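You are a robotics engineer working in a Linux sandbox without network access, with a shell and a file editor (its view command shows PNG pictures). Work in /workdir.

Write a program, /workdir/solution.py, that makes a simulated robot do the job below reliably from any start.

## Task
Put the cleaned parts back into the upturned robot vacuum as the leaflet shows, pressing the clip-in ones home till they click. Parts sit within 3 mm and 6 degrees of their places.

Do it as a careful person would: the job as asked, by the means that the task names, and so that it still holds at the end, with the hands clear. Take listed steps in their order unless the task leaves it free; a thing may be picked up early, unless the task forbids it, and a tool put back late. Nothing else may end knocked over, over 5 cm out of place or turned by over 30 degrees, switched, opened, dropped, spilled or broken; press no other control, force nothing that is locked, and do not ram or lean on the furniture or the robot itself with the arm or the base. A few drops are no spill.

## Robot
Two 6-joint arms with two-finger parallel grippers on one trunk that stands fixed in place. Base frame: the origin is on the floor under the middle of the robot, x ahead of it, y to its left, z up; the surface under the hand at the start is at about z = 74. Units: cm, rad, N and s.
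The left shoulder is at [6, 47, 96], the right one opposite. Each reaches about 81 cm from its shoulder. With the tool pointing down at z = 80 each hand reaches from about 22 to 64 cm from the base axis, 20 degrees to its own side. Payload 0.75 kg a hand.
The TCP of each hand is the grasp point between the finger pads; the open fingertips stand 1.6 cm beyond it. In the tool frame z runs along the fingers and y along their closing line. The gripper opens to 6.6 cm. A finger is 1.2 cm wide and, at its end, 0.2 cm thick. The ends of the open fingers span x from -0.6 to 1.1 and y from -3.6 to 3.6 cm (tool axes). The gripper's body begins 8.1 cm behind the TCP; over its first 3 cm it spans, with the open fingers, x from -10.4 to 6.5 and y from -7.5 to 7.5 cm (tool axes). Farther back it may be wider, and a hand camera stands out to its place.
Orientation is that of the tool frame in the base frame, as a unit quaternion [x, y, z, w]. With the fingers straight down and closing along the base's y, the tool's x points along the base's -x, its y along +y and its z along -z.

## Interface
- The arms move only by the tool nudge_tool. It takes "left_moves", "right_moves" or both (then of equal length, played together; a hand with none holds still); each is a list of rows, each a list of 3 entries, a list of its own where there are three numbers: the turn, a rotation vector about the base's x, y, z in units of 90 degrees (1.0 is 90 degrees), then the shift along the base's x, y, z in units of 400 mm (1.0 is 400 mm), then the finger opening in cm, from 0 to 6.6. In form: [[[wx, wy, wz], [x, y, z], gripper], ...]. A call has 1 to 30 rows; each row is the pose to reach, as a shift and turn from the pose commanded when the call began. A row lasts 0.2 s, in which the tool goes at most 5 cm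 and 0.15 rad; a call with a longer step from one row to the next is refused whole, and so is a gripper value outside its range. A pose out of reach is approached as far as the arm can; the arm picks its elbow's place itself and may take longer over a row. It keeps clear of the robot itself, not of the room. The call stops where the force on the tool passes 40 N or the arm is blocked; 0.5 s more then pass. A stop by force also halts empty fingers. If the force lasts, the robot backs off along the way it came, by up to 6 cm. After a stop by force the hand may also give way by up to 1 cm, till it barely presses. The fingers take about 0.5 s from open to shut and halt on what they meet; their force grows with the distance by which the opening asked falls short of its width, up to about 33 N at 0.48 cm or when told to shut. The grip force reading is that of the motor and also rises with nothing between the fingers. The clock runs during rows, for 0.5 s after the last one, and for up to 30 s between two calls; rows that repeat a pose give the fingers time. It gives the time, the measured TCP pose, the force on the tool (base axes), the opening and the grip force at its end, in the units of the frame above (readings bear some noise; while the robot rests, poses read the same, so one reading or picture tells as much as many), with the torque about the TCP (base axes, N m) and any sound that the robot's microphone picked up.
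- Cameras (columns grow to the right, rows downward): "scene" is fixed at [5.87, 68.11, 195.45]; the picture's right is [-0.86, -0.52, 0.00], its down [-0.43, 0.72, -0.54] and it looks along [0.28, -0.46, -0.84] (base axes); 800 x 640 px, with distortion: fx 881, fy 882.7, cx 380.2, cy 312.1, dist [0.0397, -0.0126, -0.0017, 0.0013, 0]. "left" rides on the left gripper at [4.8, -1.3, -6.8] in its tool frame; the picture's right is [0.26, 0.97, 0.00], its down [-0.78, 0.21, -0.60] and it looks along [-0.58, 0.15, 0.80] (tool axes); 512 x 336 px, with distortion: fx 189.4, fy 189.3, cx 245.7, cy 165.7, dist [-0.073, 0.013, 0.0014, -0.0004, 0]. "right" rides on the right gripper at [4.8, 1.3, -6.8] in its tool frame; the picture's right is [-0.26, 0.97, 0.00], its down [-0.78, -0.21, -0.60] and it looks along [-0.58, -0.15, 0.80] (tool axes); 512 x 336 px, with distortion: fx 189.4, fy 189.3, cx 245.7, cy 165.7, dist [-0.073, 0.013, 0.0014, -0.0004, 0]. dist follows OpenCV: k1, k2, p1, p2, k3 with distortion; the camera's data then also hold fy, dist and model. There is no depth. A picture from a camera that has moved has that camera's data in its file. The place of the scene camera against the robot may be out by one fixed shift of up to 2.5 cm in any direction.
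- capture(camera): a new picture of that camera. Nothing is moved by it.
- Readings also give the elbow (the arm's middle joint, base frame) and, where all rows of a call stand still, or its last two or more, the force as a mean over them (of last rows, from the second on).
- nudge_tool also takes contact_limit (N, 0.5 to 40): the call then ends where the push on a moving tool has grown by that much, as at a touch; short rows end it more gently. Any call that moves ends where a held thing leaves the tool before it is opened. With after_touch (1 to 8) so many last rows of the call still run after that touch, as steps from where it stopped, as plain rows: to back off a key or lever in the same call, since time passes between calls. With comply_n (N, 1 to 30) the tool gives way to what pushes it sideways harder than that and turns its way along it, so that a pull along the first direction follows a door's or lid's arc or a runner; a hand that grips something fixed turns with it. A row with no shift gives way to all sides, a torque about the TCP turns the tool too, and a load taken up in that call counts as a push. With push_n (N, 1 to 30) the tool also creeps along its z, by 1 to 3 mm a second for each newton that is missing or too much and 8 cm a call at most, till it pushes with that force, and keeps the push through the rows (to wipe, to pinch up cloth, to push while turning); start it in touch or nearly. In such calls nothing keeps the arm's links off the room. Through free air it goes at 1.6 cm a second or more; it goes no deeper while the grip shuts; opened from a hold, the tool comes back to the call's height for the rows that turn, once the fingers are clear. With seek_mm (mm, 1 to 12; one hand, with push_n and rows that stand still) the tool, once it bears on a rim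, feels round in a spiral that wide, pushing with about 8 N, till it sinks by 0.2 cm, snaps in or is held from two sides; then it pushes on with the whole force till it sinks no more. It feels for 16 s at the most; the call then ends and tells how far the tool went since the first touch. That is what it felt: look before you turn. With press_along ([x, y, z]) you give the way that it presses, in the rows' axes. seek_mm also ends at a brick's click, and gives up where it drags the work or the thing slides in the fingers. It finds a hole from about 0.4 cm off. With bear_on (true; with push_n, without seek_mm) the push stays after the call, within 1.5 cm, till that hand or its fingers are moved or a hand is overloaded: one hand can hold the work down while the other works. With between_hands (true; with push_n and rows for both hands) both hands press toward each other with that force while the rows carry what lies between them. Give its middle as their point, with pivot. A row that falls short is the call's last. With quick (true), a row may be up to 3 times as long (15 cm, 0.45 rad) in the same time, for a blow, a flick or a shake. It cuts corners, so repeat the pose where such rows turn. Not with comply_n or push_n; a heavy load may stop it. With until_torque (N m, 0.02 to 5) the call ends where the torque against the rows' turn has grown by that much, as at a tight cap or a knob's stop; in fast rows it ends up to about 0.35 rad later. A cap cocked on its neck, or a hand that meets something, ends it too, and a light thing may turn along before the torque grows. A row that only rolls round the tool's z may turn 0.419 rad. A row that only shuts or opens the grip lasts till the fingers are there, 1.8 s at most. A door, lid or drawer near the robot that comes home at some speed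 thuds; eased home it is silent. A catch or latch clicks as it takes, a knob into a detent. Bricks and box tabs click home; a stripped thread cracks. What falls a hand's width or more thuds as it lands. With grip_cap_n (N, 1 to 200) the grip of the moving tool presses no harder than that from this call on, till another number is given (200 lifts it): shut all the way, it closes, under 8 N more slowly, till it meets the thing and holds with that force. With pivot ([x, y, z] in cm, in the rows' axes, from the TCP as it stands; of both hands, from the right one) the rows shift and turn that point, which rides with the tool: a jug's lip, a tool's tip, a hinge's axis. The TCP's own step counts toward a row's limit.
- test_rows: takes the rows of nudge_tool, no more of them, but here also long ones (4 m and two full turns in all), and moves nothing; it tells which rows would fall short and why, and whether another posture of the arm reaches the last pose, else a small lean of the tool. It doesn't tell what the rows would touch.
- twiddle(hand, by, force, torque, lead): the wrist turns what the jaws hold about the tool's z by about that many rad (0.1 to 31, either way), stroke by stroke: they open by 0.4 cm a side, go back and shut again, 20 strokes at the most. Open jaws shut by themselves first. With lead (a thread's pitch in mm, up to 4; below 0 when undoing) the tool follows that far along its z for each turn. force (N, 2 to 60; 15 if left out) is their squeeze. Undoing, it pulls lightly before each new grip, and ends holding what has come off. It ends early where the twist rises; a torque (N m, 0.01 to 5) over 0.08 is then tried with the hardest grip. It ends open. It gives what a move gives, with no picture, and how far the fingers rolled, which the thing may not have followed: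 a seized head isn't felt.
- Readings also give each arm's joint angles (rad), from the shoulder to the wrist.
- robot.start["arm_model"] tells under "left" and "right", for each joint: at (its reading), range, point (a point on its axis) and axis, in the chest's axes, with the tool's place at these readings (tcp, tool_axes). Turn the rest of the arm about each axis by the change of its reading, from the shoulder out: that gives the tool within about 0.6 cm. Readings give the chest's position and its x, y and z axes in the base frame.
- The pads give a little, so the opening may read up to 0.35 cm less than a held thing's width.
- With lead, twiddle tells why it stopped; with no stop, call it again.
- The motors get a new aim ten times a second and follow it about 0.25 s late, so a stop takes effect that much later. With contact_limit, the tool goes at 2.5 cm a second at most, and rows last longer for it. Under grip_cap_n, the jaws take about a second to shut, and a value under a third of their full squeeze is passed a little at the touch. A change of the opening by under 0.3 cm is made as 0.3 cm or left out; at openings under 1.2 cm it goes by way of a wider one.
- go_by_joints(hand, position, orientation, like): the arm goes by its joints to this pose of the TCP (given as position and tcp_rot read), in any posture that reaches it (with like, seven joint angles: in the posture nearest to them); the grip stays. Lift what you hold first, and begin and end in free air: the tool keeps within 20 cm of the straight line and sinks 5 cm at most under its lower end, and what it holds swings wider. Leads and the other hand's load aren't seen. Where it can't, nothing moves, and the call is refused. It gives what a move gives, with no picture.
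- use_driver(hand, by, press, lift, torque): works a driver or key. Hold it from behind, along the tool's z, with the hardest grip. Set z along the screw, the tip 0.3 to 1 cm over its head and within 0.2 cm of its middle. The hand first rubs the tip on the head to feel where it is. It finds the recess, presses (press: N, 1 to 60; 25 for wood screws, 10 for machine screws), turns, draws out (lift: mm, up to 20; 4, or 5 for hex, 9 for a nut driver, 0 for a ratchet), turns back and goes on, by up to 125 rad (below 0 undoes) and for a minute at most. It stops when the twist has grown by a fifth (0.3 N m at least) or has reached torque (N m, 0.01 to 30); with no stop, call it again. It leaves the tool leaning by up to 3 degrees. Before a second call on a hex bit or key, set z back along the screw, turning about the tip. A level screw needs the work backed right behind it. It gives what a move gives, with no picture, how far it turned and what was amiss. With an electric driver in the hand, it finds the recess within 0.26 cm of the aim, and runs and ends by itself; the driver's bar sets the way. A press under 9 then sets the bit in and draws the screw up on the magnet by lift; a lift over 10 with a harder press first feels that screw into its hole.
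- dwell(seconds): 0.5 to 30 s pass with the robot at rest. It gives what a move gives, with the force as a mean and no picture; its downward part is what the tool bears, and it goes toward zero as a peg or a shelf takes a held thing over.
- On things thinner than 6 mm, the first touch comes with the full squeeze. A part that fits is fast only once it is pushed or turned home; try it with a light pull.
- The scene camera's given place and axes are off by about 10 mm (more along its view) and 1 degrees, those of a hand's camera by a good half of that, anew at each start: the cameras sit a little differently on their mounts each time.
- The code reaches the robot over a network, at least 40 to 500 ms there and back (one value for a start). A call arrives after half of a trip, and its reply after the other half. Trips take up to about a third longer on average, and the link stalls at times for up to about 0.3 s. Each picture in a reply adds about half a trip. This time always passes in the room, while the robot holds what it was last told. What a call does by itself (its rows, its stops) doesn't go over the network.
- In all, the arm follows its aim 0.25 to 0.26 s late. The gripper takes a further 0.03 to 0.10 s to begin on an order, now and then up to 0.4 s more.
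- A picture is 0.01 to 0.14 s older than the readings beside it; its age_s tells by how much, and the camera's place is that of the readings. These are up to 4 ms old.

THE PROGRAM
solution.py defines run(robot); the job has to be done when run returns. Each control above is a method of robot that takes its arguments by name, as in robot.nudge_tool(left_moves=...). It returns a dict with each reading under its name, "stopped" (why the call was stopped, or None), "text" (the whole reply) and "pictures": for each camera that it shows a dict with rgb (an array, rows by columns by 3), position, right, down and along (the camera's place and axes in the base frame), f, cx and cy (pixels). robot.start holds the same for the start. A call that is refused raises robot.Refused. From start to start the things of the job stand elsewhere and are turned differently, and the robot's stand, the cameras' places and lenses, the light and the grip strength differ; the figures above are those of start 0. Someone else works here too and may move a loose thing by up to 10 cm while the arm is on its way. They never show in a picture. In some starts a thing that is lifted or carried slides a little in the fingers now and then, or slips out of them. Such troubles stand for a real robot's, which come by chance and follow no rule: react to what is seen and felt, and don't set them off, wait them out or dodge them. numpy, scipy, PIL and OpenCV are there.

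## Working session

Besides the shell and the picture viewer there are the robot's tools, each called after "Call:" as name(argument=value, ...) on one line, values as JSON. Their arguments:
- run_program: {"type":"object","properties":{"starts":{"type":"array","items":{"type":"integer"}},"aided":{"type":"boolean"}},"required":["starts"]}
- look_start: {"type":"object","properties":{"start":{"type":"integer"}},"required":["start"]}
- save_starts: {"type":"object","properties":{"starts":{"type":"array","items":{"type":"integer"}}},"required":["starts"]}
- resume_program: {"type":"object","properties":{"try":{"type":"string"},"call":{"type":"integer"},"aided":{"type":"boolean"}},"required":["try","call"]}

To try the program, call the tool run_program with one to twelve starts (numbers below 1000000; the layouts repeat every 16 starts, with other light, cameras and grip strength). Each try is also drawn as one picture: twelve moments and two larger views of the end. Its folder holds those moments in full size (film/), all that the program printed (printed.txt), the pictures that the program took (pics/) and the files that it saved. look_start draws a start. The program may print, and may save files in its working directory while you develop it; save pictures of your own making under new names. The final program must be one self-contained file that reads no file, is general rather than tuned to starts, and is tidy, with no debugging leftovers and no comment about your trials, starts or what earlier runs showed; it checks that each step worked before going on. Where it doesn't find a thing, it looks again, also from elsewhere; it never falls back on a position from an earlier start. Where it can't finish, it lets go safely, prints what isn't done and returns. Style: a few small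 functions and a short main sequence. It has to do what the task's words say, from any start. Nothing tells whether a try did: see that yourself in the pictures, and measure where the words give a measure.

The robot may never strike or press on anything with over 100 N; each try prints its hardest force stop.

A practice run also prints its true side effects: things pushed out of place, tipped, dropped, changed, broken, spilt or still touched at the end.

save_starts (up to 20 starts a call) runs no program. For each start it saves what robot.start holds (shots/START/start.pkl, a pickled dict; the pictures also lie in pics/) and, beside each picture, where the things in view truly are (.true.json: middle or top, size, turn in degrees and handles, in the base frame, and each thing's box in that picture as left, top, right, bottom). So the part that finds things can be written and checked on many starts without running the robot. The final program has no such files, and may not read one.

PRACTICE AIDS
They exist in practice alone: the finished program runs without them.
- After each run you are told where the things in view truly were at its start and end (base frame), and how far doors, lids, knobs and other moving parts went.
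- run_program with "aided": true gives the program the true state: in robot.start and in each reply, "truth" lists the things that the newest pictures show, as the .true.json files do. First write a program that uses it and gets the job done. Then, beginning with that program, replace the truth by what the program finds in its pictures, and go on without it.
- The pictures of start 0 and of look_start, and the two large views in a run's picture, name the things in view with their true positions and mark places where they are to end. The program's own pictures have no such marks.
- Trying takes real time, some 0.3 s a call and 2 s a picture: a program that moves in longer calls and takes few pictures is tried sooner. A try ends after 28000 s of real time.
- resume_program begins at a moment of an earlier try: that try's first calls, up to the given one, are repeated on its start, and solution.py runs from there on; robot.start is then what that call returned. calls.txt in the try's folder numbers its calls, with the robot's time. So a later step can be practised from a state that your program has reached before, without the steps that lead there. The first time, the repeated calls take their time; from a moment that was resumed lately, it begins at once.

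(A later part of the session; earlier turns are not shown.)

Call:
run_program(starts=[107,110,108,111,114,101], aided=false)

```text
start 107: the program ran to its end; ended at 1492 s after 1070 calls; force stops 0; side effects: none; picture: runs/018_start107/film.png
truly, at the start (base frame, cm): robot vacuum middle [39.9, -8.6, 77.9], turned -91.0 degrees; battery pack middle [37.9, 33.7, 75.0], turned 22.0 degrees; brush roller middle [23.7, -33.6, 75.4], turned 93.0 degrees; brush roller middle [30.0, -35.0, 75.4], turned -101.0 degrees; foam filter middle [37.7, -56.4, 74.6], turned 125.0 degrees; pleated filter middle [24.1, -56.7, 74.7], turned 124.0 degrees; battery cover middle [26.5, 31.2, 74.5], turned 67.0 degrees; drive wheel unit middle [36.8, 19.4, 75.6], turned 38.0 degrees; drive wheel unit middle [54.5, 36.7, 75.6], turned 175.0 degrees; swivel caster middle [36.3, 43.3, 75.7], turned 48.0 degrees; side brush middle [29.1, 17.5, 74.8], turned -85.0 degrees; side brush middle [53.4, 25.4, 74.8], turned -68.0 degrees; roller guard middle [39.9, -38.5, 75.2], turned -93.0 degrees; dust cassette middle [65.5, -18.5, 76.0], turned -151.0 degrees; cassette lid middle [56.5, -35.8, 74.5], turned -145.0 degrees
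truly, at the end (base frame, cm): robot vacuum middle [40.0, -8.4, 77.9], turned -91.0 degrees; brush roller middle [38.8, -8.5, 80.2], turned -91.0 degrees; brush roller middle [42.2, -8.4, 80.2], turned 90.0 degrees; battery cover middle [33.0, -8.3, 80.9], turned 89.0 degrees; drive wheel unit middle [40.6, 2.9, 80.8], turned 89.0 degrees; drive wheel unit middle [40.4, -19.7, 80.7], turned 89.0 degrees; swivel caster middle [27.6, -8.3, 81.3], turned -90.0 degrees; side brush middle [30.5, 0.7, 81.9], turned 90.0 degrees; side brush middle [30.3, -17.3, 81.9], turned -91.0 degrees; roller guard middle [40.5, -8.4, 81.5], turned 90.0 degrees; dust cassette middle [49.3, -8.5, 79.4], turned -91.0 degrees; cassette lid middle [49.3, -8.5, 81.3], turned -91.0 degrees
[678] a part is no longer in the fingers

start 110: the program ran to its end; ended at 2061 s after 1121 calls; force stops 0; side effects: none; picture: runs/018_start110/film.png
truly, at the start (base frame, cm): robot vacuum middle [46.5, -3.3, 77.9], turned -90.0 degrees; battery pack middle [58.1, 21.7, 75.0], turned 48.0 degrees; brush roller middle [33.8, -30.5, 75.4], turned -87.0 degrees; brush roller middle [41.5, -29.8, 75.4], turned -82.0 degrees; foam filter middle [40.4, -47.1, 74.6], turned 21.0 degrees; pleated filter middle [49.1, -50.8, 74.7], turned 45.0 degrees; battery cover middle [34.1, 33.0, 74.5], turned 72.0 degrees; drive wheel unit middle [55.4, 32.4, 75.6], turned -101.0 degrees; drive wheel unit middle [36.0, 22.6, 75.6], turned 1.0 degrees; swivel caster middle [52.9, 43.4, 75.7], turned -43.0 degrees; side brush middle [36.9, 45.4, 74.8], turned -164.0 degrees; side brush middle [47.9, 23.6, 74.8], turned 97.0 degrees; roller guard middle [51.4, -29.8, 75.2], turned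 -102.0 degrees; dust cassette middle [67.1, -25.3, 76.0], turned -2.0 degrees; cassette lid middle [65.4, -45.0, 74.5], turned -60.0 degrees
truly, at the end (base frame, cm): robot vacuum middle [46.4, -3.4, 77.9], turned -91.0 degrees; brush roller middle [45.2, -3.4, 80.2], turned 90.0 degrees; brush roller middle [48.5, -3.5, 80.2], turned -90.0 degrees; battery cover middle [39.4, -3.3, 80.9], turned -91.0 degrees; drive wheel unit middle [47.0, 7.9, 80.7], turned 89.0 degrees; drive wheel unit middle [46.7, -14.7, 80.7], turned 90.0 degrees; swivel caster middle [34.0, -3.3, 81.3], turned -90.0 degrees; side brush middle [36.7, -12.3, 81.9], turned -90.0 degrees; side brush middle [36.9, 5.7, 81.9], turned 89.0 degrees; roller guard middle [46.9, -3.4, 81.5], turned -91.0 degrees; dust cassette middle [55.7, -3.5, 79.4], turned -91.0 degrees; cassette lid middle [55.7, -3.5, 81.3], turned 89.0 degrees

start 108: the program ran to its end; ended at 1878 s after 1181 calls; force stops 0; side effects: none; picture: runs/018_start108/film.png
truly, at the start (base frame, cm): robot vacuum middle [48.5, -10.4, 77.9], turned -90.0 degrees; battery pack middle [35.8, 9.8, 75.0], turned 11.0 degrees; brush roller middle [32.7, -40.5, 75.4], turned -87.0 degrees; brush roller middle [39.3, -43.3, 75.4], turned -91.0 degrees; foam filter middle [45.5, -56.7, 74.6], turned -83.0 degrees; pleated filter middle [42.3, -66.7, 74.7], turned 74.0 degrees; battery cover middle [36.1, 23.2, 74.5], turned -163.0 degrees; drive wheel unit middle [47.2, 35.1, 75.6], turned 112.0 degrees; drive wheel unit middle [51.3, 11.3, 75.6], turned -48.0 degrees; swivel caster middle [54.3, 24.9, 75.7], turned 4.0 degrees; side brush middle [62.9, 15.0, 74.8], turned -170.0 degrees; side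 brush middle [61.3, 22.9, 74.8], turned 125.0 degrees; roller guard middle [49.2, -40.1, 75.2], turned -72.0 degrees; dust cassette middle [60.3, -35.6, 76.0], turned -85.0 degrees; cassette lid middle [71.9, -58.5, 74.5], turned 62.0 degrees
truly, at the end (base frame, cm): robot vacuum middle [48.6, -10.6, 77.9], turned -91.0 degrees; brush roller middle [47.5, -10.7, 80.2], turned 89.0 degrees; brush roller middle [50.8, -10.7, 80.2], turned 89.0 degrees; battery cover middle [41.6, -10.5, 80.9], turned -91.0 degrees; drive wheel unit middle [49.3, 0.7, 80.7], turned 89.0 degrees; drive wheel unit middle [48.9, -22.0, 80.8], turned -91.0 degrees; swivel caster middle [36.2, -10.4, 81.3], turned -90.0 degrees; side brush middle [38.8, -19.5, 81.9], turned -91.0 degrees; side brush middle [39.1, -1.5, 81.9], turned 90.0 degrees; roller guard middle [49.1, -10.7, 81.5], turned -91.0 degrees; dust cassette middle [57.9, -10.8, 79.4], turned -91.0 degrees; cassette lid middle [57.9, -10.8, 81.3], turned 89.0 degrees

start 111: the program ran to its end; ended at 2257 s after 1359 calls; force stops 0; side effects: none; picture: runs/018_start111/film.png
truly, at the start (base frame, cm): robot vacuum middle [49.6, 2.6, 77.9], turned -91.0 degrees; battery pack middle [37.1, 28.4, 75.0], turned 106.0 degrees; brush roller middle [32.8, -23.8, 75.4], turned -96.0 degrees; brush roller middle [41.0, -24.4, 75.4], turned -107.0 degrees; foam filter middle [38.3, -42.6, 74.6], turned -13.0 degrees; pleated filter middle [53.3, -45.6, 74.7], turned 78.0 degrees; battery cover middle [38.5, 40.2, 74.5], turned 94.0 degrees; drive wheel unit middle [52.8, 24.1, 75.6], turned -112.0 degrees; drive wheel unit middle [48.3, 41.5, 75.6], turned 87.0 degrees; swivel caster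 middle [49.3, 48.3, 75.7], turned -158.0 degrees; side brush middle [58.6, 33.9, 74.8], turned -21.0 degrees; roller guard middle [56.0, -24.0, 75.2], turned -97.0 degrees; dust cassette middle [68.7, -39.0, 76.0], turned 172.0 degrees; cassette lid middle [71.3, -24.6, 74.5], turned 75.0 degrees; leaflet middle [78.3, 31.5, 87.3], turned -92.0 degrees
truly, at the end (base frame, cm): robot vacuum middle [47.6, -0.5, 77.9], turned -102.0 degrees; brush roller middle [46.4, -0.3, 80.2], turned 78.0 degrees; brush roller middle [49.7, -1.0, 80.2], turned -102.0 degrees; battery cover middle [40.7, 0.9, 80.9], turned -102.0 degrees; drive wheel unit middle [45.8, -11.7, 80.8], turned 78.0 degrees; drive wheel unit middle [50.3, 10.5, 80.8], turned -102.0 degrees; swivel caster middle [35.4, 2.0, 81.3], turned 79.0 degrees; side brush middle [36.4, -7.4, 81.9], turned -101.0 degrees; side brush middle [40.0, 10.2, 81.9], turned -101.0 degrees; roller guard middle [48.1, -0.6, 81.5], turned -102.0 degrees; dust cassette middle [56.7, -2.4, 79.4], turned -102.0 degrees; cassette lid middle [56.7, -2.4, 81.3], turned 78.0 degrees
[504] the dust cassette does not go into its place
[854] the cassette lid does not go into its place

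start 114: the program ran to its end; ended at 1965 s after 1151 calls; force stops 0; side effects: none; picture: runs/018_start114/film.png
truly, at the start (base frame, cm): robot vacuum middle [45.1, 3.0, 77.9], turned -90.0 degrees; battery pack middle [31.4, 45.4, 75.0], turned 106.0 degrees; brush roller middle [33.7, -30.8, 75.4], turned 111.0 degrees; brush roller middle [26.7, -4.6, 75.4], turned -90.0 degrees; foam filter middle [31.6, -44.2, 74.6], turned -115.0 degrees; pleated filter middle [35.8, -18.8, 74.7], turned -26.0 degrees; battery cover middle [46.1, 48.0, 74.5], turned 136.0 degrees; drive wheel unit middle [38.1, 22.9, 75.6], turned -94.0 degrees; drive wheel unit middle [38.1, 33.8, 75.6], turned 28.0 degrees; swivel caster middle [29.2, 26.2, 75.7], turned -122.0 degrees; side brush middle [58.2, 37.6, 74.8], turned 87.0 degrees; side brush middle [56.3, 26.7, 74.8], turned -149.0 degrees; roller guard middle [45.0, -22.7, 75.2], turned -91.0 degrees; dust cassette middle [63.1, -20.5, 76.0], turned 26.0 degrees; cassette lid middle [60.9, -37.3, 74.5], turned 143.0 degrees
truly, at the end (base frame, cm): robot vacuum middle [44.1, 0.3, 77.9], turned -97.0 degrees; brush roller middle [43.0, 0.4, 80.2], turned -97.0 degrees; brush roller middle [46.2, 0.2, 80.2], turned -97.0 degrees; battery cover middle [37.1, 1.2, 80.9], turned -97.0 degrees; drive wheel unit middle [45.9, 11.5, 80.8], turned 83.0 degrees; drive wheel unit middle [43.2, -10.9, 80.7], turned 84.0 degrees; swivel caster middle [31.8, 1.8, 81.3], turned -98.0 degrees; side brush middle [35.6, 10.4, 81.9], turned -97.0 degrees; side brush middle [33.5, -7.4, 81.9], turned 84.0 degrees; roller guard middle [44.6, 0.3, 81.5], turned -97.0 degrees; dust cassette middle [53.3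, -0.8, 79.4], turned -96.0 degrees; cassette lid middle [53.3, -0.8, 81.3], turned -97.0 degrees

start 101: the program ran to its end; ended at 1827 s after 1137 calls; force stops 0; side effects: none; picture: runs/018_start101/film.png
truly, at the start (base frame, cm): robot vacuum middle [47.3, -1.1, 77.9], turned -85.0 degrees; battery pack middle [46.4, 26.2, 75.0], turned -170.0 degrees; brush roller middle [35.1, -30.5, 75.4], turned -88.0 degrees; brush roller middle [41.4, -30.4, 75.4], turned -97.0 degrees; foam filter middle [34.0, -49.7, 74.6], turned 77.0 degrees; pleated filter middle [41.9, -46.5, 74.7], turned 122.0 degrees; battery cover middle [35.8, 31.9, 74.5], turned 6.0 degrees; drive wheel unit middle [56.2, 36.0, 75.6], turned 5.0 degrees; drive wheel unit middle [30.9, 44.0, 75.6], turned 146.0 degrees; swivel caster middle [52.6, 20.2, 75.7], turned -162.0 degrees; side brush middle [59.4, 24.3, 74.8], turned 93.0 degrees; side brush middle [54.9, 46.0, 74.8], turned -175.0 degrees; roller guard middle [51.7, -30.7, 75.2], turned -93.0 degrees; dust cassette middle [67.3, -26.3, 76.0], turned -56.0 degrees; cassette lid middle [63.3, -43.6, 74.5], turned 83.0 degrees; leaflet middle [79.4, 27.9, 87.3], turned -89.0 degrees
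truly, at the end (base frame, cm): robot vacuum middle [45.9, -3.8, 77.9], turned -93.0 degrees; brush roller middle [44.8, -3.8, 80.2], turned 87.0 degrees; brush roller middle [48.0, -4.0, 80.2], turned -93.0 degrees; battery cover middle [38.9, -3.4, 80.9], turned 86.0 degrees; drive wheel unit middle [47.0, 7.5, 80.7], turned -93.0 degrees; drive wheel unit middle [45.7, -15.2, 80.8], turned 87.0 degrees; swivel caster middle [33.5, -3.1, 81.3], turned 87.0 degrees; side brush middle [36.8, 5.7, 81.9], turned -93.0 degrees; side brush middle [35.8, -12.2, 81.9], turned 87.0 degrees; roller guard middle [46.4, -3.8, 81.5], turned -94.0 degrees; dust cassette middle [55.2, -4.4, 79.4], turned -93.0 degrees; cassette lid middle [55.2, -4.3, 81.5], turned 86.0 degrees
```

```bash
cd /workdir; for s in 107 110 108 111 114 101; do echo "== $s"; grep -E "choose_route|press|!!|HEARD|STOP|drag|rub|pull_v|lies_in|turn_on|missing|END|survey" runs/018_start$s/trace.txt | cut -c1-150 | awk '{ if ($2=="choose_route") {printf "%s %s %s %s %s %s %s; ", $1,$4,$5,$6,$7,$9,$11} else if ($2=="HEARD") {printf "%s(%s) ", $3,$NF} else print }'; done
```

```text
== 107
[94] take_stock n0 missing ['wheel unit']
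[94] survey n42 deck [40.06 -8.76 81.03] -91.8
[97] take_stock n0 missing ['wheel unit']
[97] battery pack left w3.8 19/20 180; [147] press n15 HOME clicked False
[151] battery cover left w5.0 25/25 180; snap(17.3]) [201] press n20 HOME clicked True
[203] green roller right w2.6 -5/-5 0; [254] press n12 HOME clicked False
[257] red roller right w2.6 -5/-5 0; [305] press n13 HOME clicked False
[308] roller guard right w0.8 -5/-5 0; snap(25.4]) [382] press n24 HOME clicked True
[384] dust cassette right w5.6 -19/-20 0; snap(21.5]) [443] press n21 HOME clicked True
[446] foam filter right w4.6 6/5 180; [499] press n12 HOME clicked False
[502] pleated filter right w5.2 25/25 0; [550] press n14 HOME clicked False
[552] cassette lid right w5.6 -4/-5 180; snap(15.7]) [600] press n17 HOME clicked True
[604] swivel caster left w3.1 10/10 0; snap(15.3]) [657] press n17 HOME clicked True
[660] wheel unit left w5.3 0/0 None; [678] !! a part is no longer in the fingers
[681] wheel unit left w5.3 0/0 None; [719] wheel unit left w5.0 50/-40 None; [756] wheel unit right w1.9 0/0 0; snap(17.4]) [818] press n17 HOME clicked True
[821] wheel unit left w5.0 -35/55 None; [863] wheel unit left w1.9 0/0 0; snap(]) [928] press n20 HOME clicked True
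[931] side brush left w2.2 36/35 180; [987] turn_on_stub n3 0.7 [-0.02 -0.15 0.08] [-0.0 0.6 -0.7]
snap(26.5]) [1009] press n22 HOME clicked True
[1012] side brush left w2.2 4/5 180; [1049] turn_on_stub n3 0.3 [-0.09 -0.15 0.07] [-0.1 0.5 0.3]
snap(22.7]) [1068] press n19 HOME clicked True
[1070] END cpu 37.340373134 MB 279
== 110
[92] survey n41 deck [46.07 -3.2 81.08] -90.2
[95] battery pack left w3.8 -15/-15 0; [150] press n12 HOME clicked False
[153] battery cover left w5.0 15/15 0; snap(21.2]) [213] press n22 HOME clicked True
[217] green roller right w2.6 -10/-10 180; [272] press n14 HOME clicked False
[275] red roller right w2.6 -5/-5 0; [325] press n14 HOME clicked False
[328] roller guard right w0.8 -5/-5 180; snap(22.9]) [381] press n21 HOME clicked True
[384] dust cassette right w5.6 -15/-15 None; [421] dust cassette right w0.2 35/35 0; snap(21.5]) [499] press n23 HOME clicked True
[502] foam filter right w5.2 31/30 0; [560] press n17 HOME clicked False
[563] pleated filter right w5.2 30/30 0; [611] press n13 HOME clicked False
[614] cassette lid right w5.6 -30/-29 0; snap(16.7]) [686] press n20 HOME clicked True
[690] swivel caster left w3.1 -5/-5 180; snap(17.2]) [748] press n20 HOME clicked True
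[751] wheel unit left w5.0 50/-40 None; [789] wheel unit right w1.9 20/20 0; snap(]) [871] press n18 HOME clicked True
[875] wheel unit left w5.0 -35/55 None; [918] wheel unit left w1.9 0/0 0; snap(15.6]) [997] press n21 HOME clicked True
[1000] side brush left w2.2 30/30 0; [1040] turn_on_stub n3 0.2 [0.02 0.15 0.1] [0.0 -0.6 -0.2]
snap(16.8]) [1062] press n22 HOME clicked True
[1066] side brush left w2.2 0/0 0; [1101] turn_on_stub n2 0.3 [0.09 0.18 0.13] [0.1 -0.3 -0.3]
snap(21.4]) [1119] press n18 HOME clicked True
[1121] END cpu 32.562899834 MB 282
== 108
[92] survey n42 deck [ 48.6 -10.49 80.95] -90.3
[96] battery pack left w3.8 35/35 180; [151] press n17 HOME clicked False
[155] battery cover left w5.0 35/35 180; snap(16.4]) [206] press n19 HOME clicked True
[208] green roller right w2.6 -5/-5 0; [259] press n13 HOME clicked False
[262] red roller right w2.6 -10/-10 0; [314] press n14 HOME clicked False
[317] roller guard right w0.8 0/0 180; snap(24.5]) [376] press n21 HOME clicked True
[379] dust cassette right w0.2 -19/-20 0; snap(20.7]) [453] press n21 HOME clicked True
[456] NONE foam filter at 45.71 73.47]; [469] drag n13 foam filter by [3.06 2.57 0. ]
[471] foam filter right w5.2 20/20 0; [537] press n16 HOME clicked False
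[540] pleated filter right w5.2 20/20 0; [591] press n16 HOME clicked False
[594] NONE cassette lid at 72.05 73.98]; [609] drag n15 cassette lid by [-9.4 3.42 0. ]
[612] cassette lid right w5.6 -25/-25 180; snap(15.6]) [664] press n19 HOME clicked True
[668] swivel caster left w3.1 25/25 180; snap(16.3]) [752] press n20 HOME clicked True
[757] wheel unit left w5.3 5/5 None; [798] wheel unit left w5.0 -35/55 None; [839] wheel unit right w1.9 5/5 180; snap(12.4]) [900] press n18 HOME clicked True
[903] wheel unit left w5.0 -35/55 None; [948] wheel unit left w1.9 30/30 0; snap(17.8]) [1010] press n23 HOME clicked True
[1013] side brush left w2.2 35/35 None; [1059] side brush right w2.2 25/25 0; [1097] turn_on_stub n2 0.0 [-0.05 0.13 0.06] [0.1 -0.1 -0.0]
snap(22.8]) [1117] press n20 HOME clicked True
[1121] side brush left w2.2 -15/-15 180; [1159] turn_on_stub n2 0.3 [-0.11 -0.16 0.1] [-0.1 0.4 0.3]
snap(24.1]) [1179] press n20 HOME clicked True
[1181] END cpu 32.07423773 MB 282
== 111
[93] survey n41 deck [49.1 2.66 81.11] -91.0
[96] battery pack left w3.8 5/5 0; [141] press n15 HOME clicked False
[144] battery cover left w5.0 -10/-10 0; snap(17.3]) [194] press n18 HOME clicked True
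[198] green roller right w2.6 -25/-25 180; [202] green roller right w2.6 -25/-25 180; [254] press n16 HOME clicked False
[258] red roller right w2.6 -20/-20 0; [317] press n15 HOME clicked False
[321] roller guard right w0.8 -25/-25 180; snap(]) [380] press n25 HOME clicked True
[407] pull_vacuum n27 3.1 cm 8 deg
[410] dust cassette right w5.6 -30/-30 0; [504] !! the dust cassette does not go into its place
[524] dust cassette right w5.6 30/30 0; snap(18.8]) [600] press n32 HOME clicked True
[603] foam filter right w4.6 35/35 180; [661] press n16 HOME clicked False
[664] pleated filter right w4.6 34/35 180; [722] press n15 HOME clicked False
[725] NONE cassette lid at 71.08 74.07]; [746] drag n21 cassette lid by [-10. 0. 0.]
[749] cassette lid right w5.6 -30/-30 180; [854] !! the cassette lid does not go into its place
[881] cassette lid right w5.6 40/40 180; snap(]) [931] press n17 HOME clicked True
[935] swivel caster left w3.1 0/0 0; snap(19.3]) [990] press n19 HOME clicked True
[993] wheel unit left w5.3 0/0 None; [1028] wheel unit left w5.0 -40/50 None; [1074] wheel unit right w1.9 0/0 0; snap(15.1]) [1132] press n17 HOME clicked True
[1136] wheel unit left w5.0 -35/55 None; [1175] wheel unit left w1.9 -5/-5 180; snap(16.3]) [1237] press n22 HOME clicked True
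[1240] side brush left w2.2 -16/-15 180; [1275] turn_on_stub n2 0.7 [0.0 -0.13 0.1] [-0.1 0.6 0.7]
snap(22.7]) [1297] press n22 HOME clicked True
[1301] side brush left w2.2 1/0 0; [1338] turn_on_stub n3 0.3 [0.07 0.17 0.09] [0.1 -0.1 0.3]
snap(25.1]) [1357] press n19 HOME clicked True
[1359] END cpu 37.668583404 MB 279
== 114
[93] survey n41 deck [45.58 3. 81.07] -89.8
[96] battery pack left w3.8 15/15 0; [145] press n14 HOME clicked False
[148] battery cover left w5.0 -1/0 0; snap(14.4]) [197] press n17 HOME clicked True
[201] take_stock n0 missing ['wheel unit']
[205] green roller right w2.6 -15/-15 180; [263] press n16 HOME clicked False
[267] red roller right w2.6 -15/-15 0; [318] press n14 HOME clicked False
[322] roller guard right w0.8 -16/-15 180; snap(21.4]) [385] press n24 HOME clicked True
[414] pull_vacuum n29 2.8 cm 7 deg
[417] dust cassette right w5.6 -15/-15 None; [457] dust cassette right w5.6 -26/-25 0; snap(22.2]) [527] press n24 HOME clicked True
[531] foam filter right w4.6 30/30 0; [577] press n13 HOME clicked False
[580] pleated filter right w5.2 1/0 None; [613] pleated filter right w4.6 30/30 180; [664] press n16 HOME clicked False
[667] cassette lid right w5.6 -24/-25 0; snap(16.2]) [723] press n20 HOME clicked True
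[727] swivel caster left w3.1 5/5 0; snap(14.4]) [776] press n16 HOME clicked True
[779] wheel unit left w5.0 45/-45 None; [816] wheel unit right w1.9 0/0 0; snap(13.1]) [887] press n20 HOME clicked True
[891] wheel unit left w5.3 0/0 None; [927] wheel unit left w5.0 -35/55 None; [967] wheel unit left w1.9 0/0 0; snap(15.3]) [1021] press n17 HOME clicked True
[1023] side brush left w2.2 15/15 0; [1060] turn_on_stub n3 0.0 [0.02 0.15 0.13] [0.0 -0.6 0.0]
snap(20.6]) [1090] press n30 HOME clicked True
[1094] side brush left w2.2 -1/0 0; [1130] turn_on_stub n2 0.2 [0.1 0.19 0.08] [0.1 -0.3 0.2]
snap(25.1]) [1149] press n19 HOME clicked True
[1151] END cpu 33.801411848 MB 278
== 101
[92] survey n41 deck [47.45 -0.98 81.03] -85.0
[95] battery pack left w3.8 15/15 180; [144] press n14 HOME clicked False
[147] battery cover left w5.0 15/15 180; snap(]) [198] press n20 HOME clicked True
[202] green roller right w2.6 -20/-20 180; [263] press n15 HOME clicked False
[266] red roller right w2.6 -15/-15 0; [318] press n14 HOME clicked False
[321] roller guard right w0.8 -15/-15 180; snap(]) [375] press n21 HOME clicked True
[403] pull_vacuum n28 3.0 cm 9 deg
[405] dust cassette right w0.2 35/34 0; snap(21.4]) [470] press n23 HOME clicked True
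[473] foam filter right w4.6 30/30 0; [517] press n14 HOME clicked False
[520] pleated filter right w4.6 29/30 180; [566] press n14 HOME clicked False
[569] cassette lid right w5.6 -25/-25 180; snap(1.6]) [625] press n23 HOME clicked True
[629] swivel caster left w3.1 -5/-5 180; snap(]) [700] press n17 HOME clicked True
[703] wheel unit left w5.3 -10/-10 None; [745] wheel unit left w5.0 50/-40 None; [784] wheel unit right w1.9 20/20 0; snap(14.7]) [849] press n19 HOME clicked True
[852] wheel unit left w5.3 1/0 None; [891] wheel unit left w5.0 -35/55 None; [933] wheel unit left w1.9 5/5 180; snap(12.8]) [1002] press n18 HOME clicked True
[1005] side brush left w2.2 -25/-25 180; [1053] turn_on_stub n2 0.0 [-0.08 -0.14 0.05] [-0.0 0.6 0.0]
snap(24.9]) [1076] press n23 HOME clicked True
[1080] side brush left w2.2 10/10 180; [1117] turn_on_stub n2 0.1 [-0.12 -0.2 0.06] [-0.2 0.4 -0.1]
snap(21.9]) [1135] press n18 HOME clicked True
[1137] END cpu 32.952722053 MB 284
```

View /workdir/runs/018_start101/film.png

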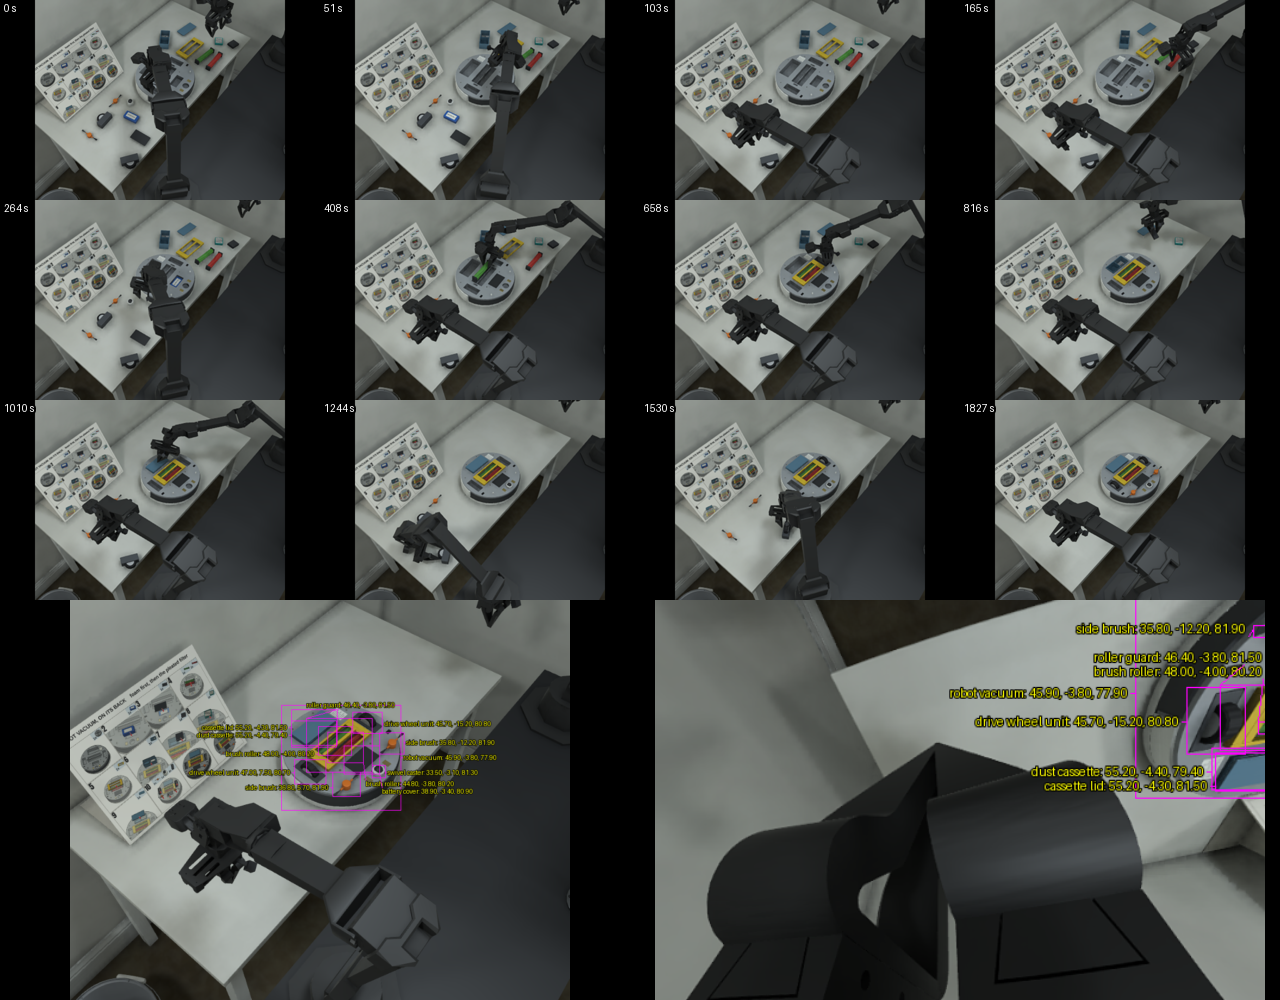

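```bash
cd /workdir; awk -F'[][]' '$2>=473 && $2<=626' runs/018_start101/trace.txt | cut -c1-170; echo; awk -F'[][]' '$2>=407 && $2<=600' runs/018_start111/trace.txt | cut -c1-170
```

```text
[473] choose_route n0 foam filter right w4.6 tilt 30/30 turn 0 from [ 34. -50.] to [55. -7.]
[481] approach n6 [ 0. -0.02 0.07] rot [-0.2 0.2 -0.3]
[485] lower n4 above -0.02 off [-0.06 -0.01] rot [-0.4 0.5 -0.8] F [-2.9 -1.4 1.9]
[488] check n0 q1.14 w2.89 held [0.15 0.01 -0.02] [0.6 -0.5 -0.4]
[491] check n0 q0.76 w2.89 held [0.15 0.01 -0.02] [0.6 -0.5 -0.4]
[491] find_deck_again n0 q0.71 a82 d [-0. -0.04 0.08] | rel [0.33 0.14 5.38] [-2.2 -1.2 -0.4]
[497] approach n6 [ 0.03 -0.04 -0.05] rot [-0.3 0.7 -0. ]
[499] lower n2 above -0.11 off [ 0.01 -0.11] rot [-0.4 0.8 -0.4] F [ 6.2 4.2 -0.4]
[500] check n0 q0.55 w2.89 held [0.15 0.01 -0.02] [0.6 -0.5 -0.4]
[500] find_deck_again n0 q0.68 a57 d [-0.03 0.03 -0.02] | rel [0.06 0.04 3.31] [-1.0 -0.4 0.0]
[511] approach n7 [-0.02 -0.02 0.07] rot [ 0.1 -0.1 -0.1]
[516] lower n5 above 0.67 off [0.16 0.17] rot [ 0.6 -0.8 -0.1] F [3.9 5.4 1.8]
[517] press n14 HOME clicked False
[520] choose_route n0 pleated filter right w4.6 tilt 29/30 turn 180 from [ 42. -47.] to [55. -7.]
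[528] approach n6 [0.04 0. 0.09] rot [ 0.1 -0.2 -0. ]
[533] lower n5 above -0.05 off [0.05 0.01] rot [-0.1 -0. -0.5] F [-2.6 0.1 1.6]
[536] check n0 q1.29 w4.49 held [0.05 0.02 -0.03] [0.3 -0.0 0.1]
[539] check n0 q1.22 w4.49 held [0.05 0.02 -0.03] [0.3 -0.0 0.1]
[539] find_deck_again n0 q0.67 a101 d [ 0.01 0.02 -0.01] | rel [0.33 0.24 4.6] [0.1 -1.8 -0.5]
[545] approach n6 [-0.05 -0.04 -0.03] rot [-0.5 0.9 -0.2]
[548] lower n3 above 0.01 off [ 0.04 -0. ] rot [-0.5 0.9 -0.2] F [5.4 2.9 0.4]
[549] check n0 q1.24 w4.49 held [0.05 0.02 -0.03] [0.3 -0.0 0.1]
[549] find_deck_again n0 q0.72 a82 d [-0.02 0. -0. ] | rel [-0.01 0.04 2.16] [-0.9 -0.6 -0.1]
[560] approach n7 [ 0.02 -0.06 -0.01] rot [-0.2 0.4 -0.2]
[565] lower n5 above 0.52 off [ 0.01 -0.03] rot [ 0.3 -0.3 -0.3] F [2.5 0.8 3.1]
[566] press n14 HOME clicked False
[569] choose_route n0 cassette lid right w5.6 tilt -25/-25 turn 180 from [ 64. -44.] to [55. -4.]
[578] approach n6 [-0.11 0.04 -0.09] rot [ 0.1 -0.3 0.1]
[582] lower n4 above -0.11 off [-0.04 -0.03] rot [-0. -0.8 0.2] F [-3. 0.1 2.6]
[585] check n0 q0.86 w5.47 held [-0.08 -0.01 -0.03] [-0.7 -0.1 0.8]
[588] check n0 q0.82 w5.47 held [-0.08 -0.01 -0.03] [-0.7 -0.1 0.8]
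[588] find_deck_again n0 q0.73 a40 d [ 0.02 -0.02 0.03] | rel [0.17 0.28 3.53] [0.4 -0.4 -0.2]
[596] approach n8 [ 0.04 -0.02 0.08] rot [-0.4 0.5 -0. ]
[598] lower n2 above -0.05 off [ 0.04 -0. ] rot [-0.4 0.2 -0.7] F [6.3 3.4 0.7]
[599] check n0 q0.66 w5.47 held [-0.08 -0.01 -0.03] [-0.7 -0.1 0.8]
[599] find_deck_again n0 q0.69 a73 d [-0.04 -0.03 -0.03] | rel [0.01 0.09 0.42] [-0.2 -0.5 -0.8]
[618] approach n14 [ 0.05 -0.11 -0.01] rot [-0.7 0.7 0.2]
[620] HEARD snap F [2.2 0.5 1.6]
[624] lower n6 above 1.01 off [0.24 0.32] rot [ 0.3 -0.5 0.2] F [1.4 1.3 4.5]
[625] press n23 HOME clicked True

[407] pull_vacuum n27 3.1 cm 8 deg
[410] choose_route n0 dust cassette right w5.6 tilt -30/-30 turn 0 from [ 69. -39.] to [57. -1.]
[418] approach n6 [-0.04 -0.02 0.04] rot [-0.2 -0.4 -0.4]
[424] lower n6 above -0.00 off [-0.11 -0.03] rot [-0.2 0.1 -0.2] F [4. 0.6 0.9]
[427] check n0 q1.04 w5.52 held [-0.21 -0.01 0.05] [-1.1 -0.3 -0.5]
[430] check n0 q1.06 w5.52 held [-0.17 -0.01 0.24] [-1.1 -0.9 -0.5]
[430] find_deck_again n0 q0.74 a92 d [-0.07 -0.02 0.1 ] | rel [-0.21 0.0 5.93] [-1.9 1.0 0.7]
[442] approach n12 [0.01 0.02 0.12] rot [-0.4 0.6 0.4]
[448] lower n6 above 1.84 off [0.08 0.01] rot [-0.1 0.3 0.3] F [0.9 2. 1.2]
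[449] check n0 q1.11 w5.52 held [-0.17 -0.01 0.24] [-1.1 -0.9 -0.5]
[449] find_deck_again n0 q0.57 a69 d [-0.14 0.12 -0.1 ] | rel [-0.02 -0.04 3.26] [-0.2 -0.2 1.2]
[451] check n0 q1.17 w5.52 held [-0.17 -0.01 0.24] [-1.1 -0.9 -0.5]
[451] find_deck_again n0 q0.69 a81 d [ 0.16 -0.08 0.06] | rel [0.35 -0.34 4.27] [-1.5 -1.2 0.1]
[467] approach n16 [-0.05 -0.03 0.13] rot [-0.3 0.5 -0.1]
[472] lower n5 above 1.92 off [0.02 0.09] rot [ 0.2 -0.1 -0.2] F [5. 2.1 2.7]
[473] check n0 q1.14 w5.50 held [-0.17 -0.01 0.24] [-1.1 -0.9 -0.5]
[473] find_deck_again n0 q0.57 a70 d [-0.18 0.11 -0.08] | rel [-0.03 -0.14 3.29] [0.1 0.1 0.7]
[475] check n0 q1.19 w5.50 held [-0.17 -0.01 0.24] [-1.1 -0.9 -0.5]
[475] find_deck_again n0 q0.70 a82 d [ 0.2 -0.13 0. ] | rel [0.33 -0.58 4.14] [-1.2 -0.9 -0.0]
[483] approach n8 [-0.06 -0.01 0.15] rot [ 0.4 -0.4 0. ]
[487] lower n4 above 2.01 off [-0.03 0.13] rot [ 0.9 -0.8 0.2] F [-2.3 -1.1 2.8]
[488] check n0 q1.12 w5.50 held [-0.24 -0.02 0.26] [-1.2 3.7 -0.5]
[488] find_deck_again n0 q0.64 a56 d [-0.05 -0. 0.04] | rel [0.16 -0.03 2.9] [0.4 -3.8 0.2]
[490] check n0 q1.20 w5.50 held [-0.24 -0.02 0.26] [-1.2 3.7 -0.5]
[490] find_deck_again n0 q0.68 a78 d [ 0.04 -0.03 0.05] | rel [0.45 -0.29 4.03] [-0.6 -5.1 0.2]
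[498] approach n8 [-0.04 -0.04 -0.01] rot [ 0.7 -1.1 -0.1]
[502] lower n4 above 2.15 off [0.14 0.09] rot [ 1.3 -1.2 -0.2] F [-3.1 -0.3 3.4]
[503] check n0 q1.14 w5.50 held [-0.24 -0.02 0.26] [-1.2 3.7 -0.5]
[503] find_deck_again n0 q0.55 a66 d [ 0.11 0.09 -0.11] | rel [-0.15 -0.2 3.58] [1.0 1.2 0.3]
[504] !! the dust cassette does not go into its place
[507] check n0 q1.09 w5.50 held [-0.27 -0.02 0.11] [-1.2 4.4 -0.5]
[513] approach n6 [-0.02 -0.09 0.02] rot [ 0.1 0.3 -0.5]
[519] lower n6 above 0.26 off [0.38 0.07] rot [ 0.2 0.2 -0.3] F [-2.2 0.3 1.5]
[524] choose_route n0 dust cassette right w5.6 tilt 30/30 turn 0 from [ 69. -39.] to [57. -2.]
[532] approach n5 [-0.06 -0.03 0.13] rot [ 0.2 0.2 -0.3]
[539] lower n7 above -0.05 off [-0.03 -0.06] rot [ 0.2 0.2 -0.2] F [1. 0.2 2. ]
[542] check n0 q1.27 w5.50 held [0.05 0.0 -0.11] [0.3 0.1 -0.2]
[546] check n0 q1.23 w5.50 held [0.05 0.0 -0.11] [0.3 0.1 -0.2]
[546] find_deck_again n0 q0.77 a213 d [-0.11 -0.02 0.06] | rel [0.16 0.2 6.03] [-2.6 1.2 -0.4]
[556] approach n10 [-0. 0.02 -0.04] rot [ 0.2 0. -0.1]
[564] lower n8 above -0.02 off [-0.07 0.03] rot [ 0.3 -0.3 0. ] F [2.9 1.4 1.5]
[565] check n0 q1.12 w5.50 held [0.05 0.0 -0.11] [0.3 0.1 -0.2]
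[565] find_deck_again n0 q0.74 a86 d [ 0.01 -0. -0.01] | rel [-0.02 -0.08 1.32] [0.1 0.2 0.1]
[586] approach n17 [0.04 0. 0.1 ] rot [0.2 0.2 0.2]
[591] lower n5 above 0.74 off [ 0.07 -0.02] rot [ 0.5 -0.5 0.1] F [4.5 3.2 4.1]
[592] lean n1 -3.5 tip [57.12 -1.65 81.75] F [8.1 6.2 6.2]
[593] lean n1 -3.5 tip [57.04 -1.69 81.76] F [3.6 2.4 7.4]
[594] lean n1 -3.5 tip [57.03 -1.71 81.75] F [7.1 5. 9.2]
[595] lean n1 -3.5 tip [57.02 -1.72 81.73] F [ 8.9 5.9 13.6]
[596] lean n1 -3.5 tip [57. -1.78 81.68] F [ 2.6 2.6 15.4]
[597] lean n1 -3.5 tip [56.97 -1.8 81.67] F [ 3.7 3.4 18.8]
[598] HEARD snap F [ 0.6 -1.5 18.8]
[598] lean n1 -3.5 tip [56.95 -1.82 81.62] F [ 0.6 -1.5 18.8]
[599] lean n1 24.5 tip [56.89 -1.83 81.63] F [-1.1 -0.8 4.6]
[600] press n32 HOME clicked True
```

```bash
cd /workdir; awk -F'[][]' '$2>=725 && $2<=931' runs/018_start111/trace.txt | cut -c1-170
```

```text
[725] choose_route n0 NONE cassette lid at [ 71.08 -24.28 74.07]
[740] approach n13 [-0.05 -0.06 -0.01] rot [ 0.3 -1. 0.2]
[744] lower n4 above 0.85 off [0.28 0.02] rot [ 0.3 -1.2 0.2] F [6.6 4. 1.8]
[746] drag n21 cassette lid by [-10. 0. 0.]
[749] choose_route n0 cassette lid right w5.6 tilt -30/-30 turn 180 from [ 63. -25.] to [57. -2.]
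[757] approach n6 [-0. -0.03 0.09] rot [ 0.2 0.2 -0. ]
[760] lower n3 above 0.01 off [-0.04 -0.15] rot [ 0.2 -0.3 -0.1] F [-3.1 -0.5 2.2]
[763] check n0 q0.77 w5.50 held [-0.12 0.03 0.1] [0.2 0.0 -0.5]
[765] check n0 q0.62 w5.50 held [-0.12 0.03 0.1] [0.2 0.0 -0.5]
[765] find_deck_again n0 q0.66 a69 d [ 0.17 -0.17 0.05] | rel [-0.61 0.5 4.02] [1.6 0.1 0.7]
[771] approach n6 [-0.05 -0.04 -0.08] rot [-0.4 0.4 -0.1]
[778] lower n7 above 0.20 off [0.08 0.02] rot [ 0.2 -0.2 -0.2] F [7.4 4.8 1.7]
[779] check n0 q0.46 w5.50 held [-0.12 0.03 0.1] [0.2 0.0 -0.5]
[779] find_deck_again n0 q0.55 a84 d [-0.16 0.1 -0.14] | rel [0.06 -0.05 0.69] [-0.0 0.0 0.3]
[781] check n0 q0.58 w5.50 held [-0.12 0.03 0.1] [0.2 0.0 -0.5]
[781] find_deck_again n0 q0.63 a73 d [ 0.09 -0.04 0.08] | rel [0.43 -0.29 1.86] [-1.1 -1.4 -0.1]
[797] approach n16 [-0.06 0. 0.06] rot [ 0.2 -0. -0. ]
[805] lower n8 above 0.01 off [0.14 0.22] rot [ 0.9 -0.7 -0.3] F [3.6 2.7 3.7]
[806] check n0 q0.77 w5.50 held [0.38 0.03 -0.08] [0.2 -0.9 -0.5]
[806] find_deck_again n0 q0.67 a73 d [-0.01 0.01 -0.01] | rel [0.29 0.03 0.33] [0.4 2.2 -0.4]
[808] check n0 q0.55 w5.50 held [0.38 0.03 -0.08] [0.2 -0.9 -0.5]
[808] find_deck_again n0 q0.62 a82 d [ 0.2 -0.21 -0.14] | rel [0.37 -0.17 1.18] [-0.8 0.4 0.9]
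[827] approach n19 [0.03 0. 0.15] rot [-0.3 0.4 0.1]
[832] lower n5 above -0.07 off [ 0.14 -0. ] rot [ 0. 0.3 -0. ] F [9.9 6.5 2.6]
[833] check n0 q0.80 w5.50 held [0.51 0.03 -0.1] [0.2 -8.3 -0.5]
[833] find_deck_again n0 q0.66 a59 d [-0.03 0.05 0.13] | rel [-0.29 0.07 0.69] [-0.4 7.2 -0.2]
[835] check n0 q0.66 w5.50 held [0.51 0.03 -0.1] [0.2 -8.3 -0.5]
[835] find_deck_again n0 q0.67 a62 d [ 0.03 -0.04 0.05] | rel [0.21 -0.04 2.04] [-1.1 5.9 -0.5]
[851] approach n16 [ 0. 0.01 -0.15] rot [-0.4 0.4 0. ]
[852] lower n1 above -0.01 off [-0.04 0.01] rot [-0.3 0.3 0.1] F [ 4.9 3.8 -0.9]
[853] check n0 q0.79 w5.50 held [0.58 0.03 -0.14] [0.3 -9.9 -0.5]
[853] find_deck_again n0 q0.66 a76 d [-0.01 0.04 -0.06] | rel [0.14 0.05 0.55] [-0.5 1.3 0.0]
[854] !! the cassette lid does not go into its place
[856] check n0 q0.81 w5.50 held [0.58 0.03 -0.14] [0.3 -9.9 -0.5]
[861] approach n5 [-0.09 0.06 0.14] rot [-0.4 0.5 0.2]
[875] lower n14 above 0.10 off [-0.07 -0.02] rot [ 0.2 -0.2 -0.1] F [2.7 1. 3.2]
[881] choose_route n0 cassette lid right w5.6 tilt 40/40 turn 180 from [ 63. -24.] to [56. -2.]
[891] approach n7 [-0.01 -0.05 0.07] rot [ 0.1 -0.6 -0. ]
[894] lower n3 above -0.18 off [-0.29 0.07] rot [ 0. -0.4 -0.5] F [-7.3 -1.4 2.1]
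[897] check n0 q1.07 w5.50 held [0.03 -0.01 -0.02] [1.0 -0.8 1.1]
[899] check n0 q0.80 w5.50 held [0.03 -0.01 -0.02] [1.0 -0.8 1.1]
[899] find_deck_again n0 q0.79 a250 d [ 0.12 -0.1 0.08] | rel [-0.34 0.41 3.96] [1.5 0.1 0.1]
[907] approach n8 [-0.03 0.01 -0.18] rot [-0.4 0.6 -0.3]
[910] lower n3 above -0.05 off [ 0.08 -0.07] rot [-0.4 0.7 -0.7] F [7.1 4.4 0.5]
[911] check n0 q0.75 w5.50 held [0.03 -0.01 -0.02] [1.0 -0.8 1.1]
[911] find_deck_again n0 q0.73 a136 d [ 0.02 0.1 -0.07] | rel [-0.01 -0.01 0.4] [-0.9 -0.6 -0.4]
[921] approach n6 [-0.01 0.01 0.11] rot [-0.1 0.1 0.3]
[925] lower n4 above 0.95 off [0.09 0.07] rot [ 0.2 -0.1 0.3] F [1.4 2. 5.9]
[926] lean n1 -3.5 tip [56.55 -2.44 82.11] F [2.4 3.3 8.5]
[927] lean n1 -3.5 tip [56.53 -2.48 82.1 ] F [-1.1 -0.2 11.3]
[928] lean n1 -3.5 tip [56.52 -2.51 82.09] F [ 0.9 1.6 13.8]
[929] HEARD snap F [ 6.2  5.8 15. ]
[929] lean n1 -3.5 tip [56.49 -2.52 82.01] F [ 6.2 5.8 15. ]
[930] lean n1 14.0 tip [56.45 -2.52 82.06] F [0.2 1.1 4.3]
[931] press n17 HOME clicked True
```

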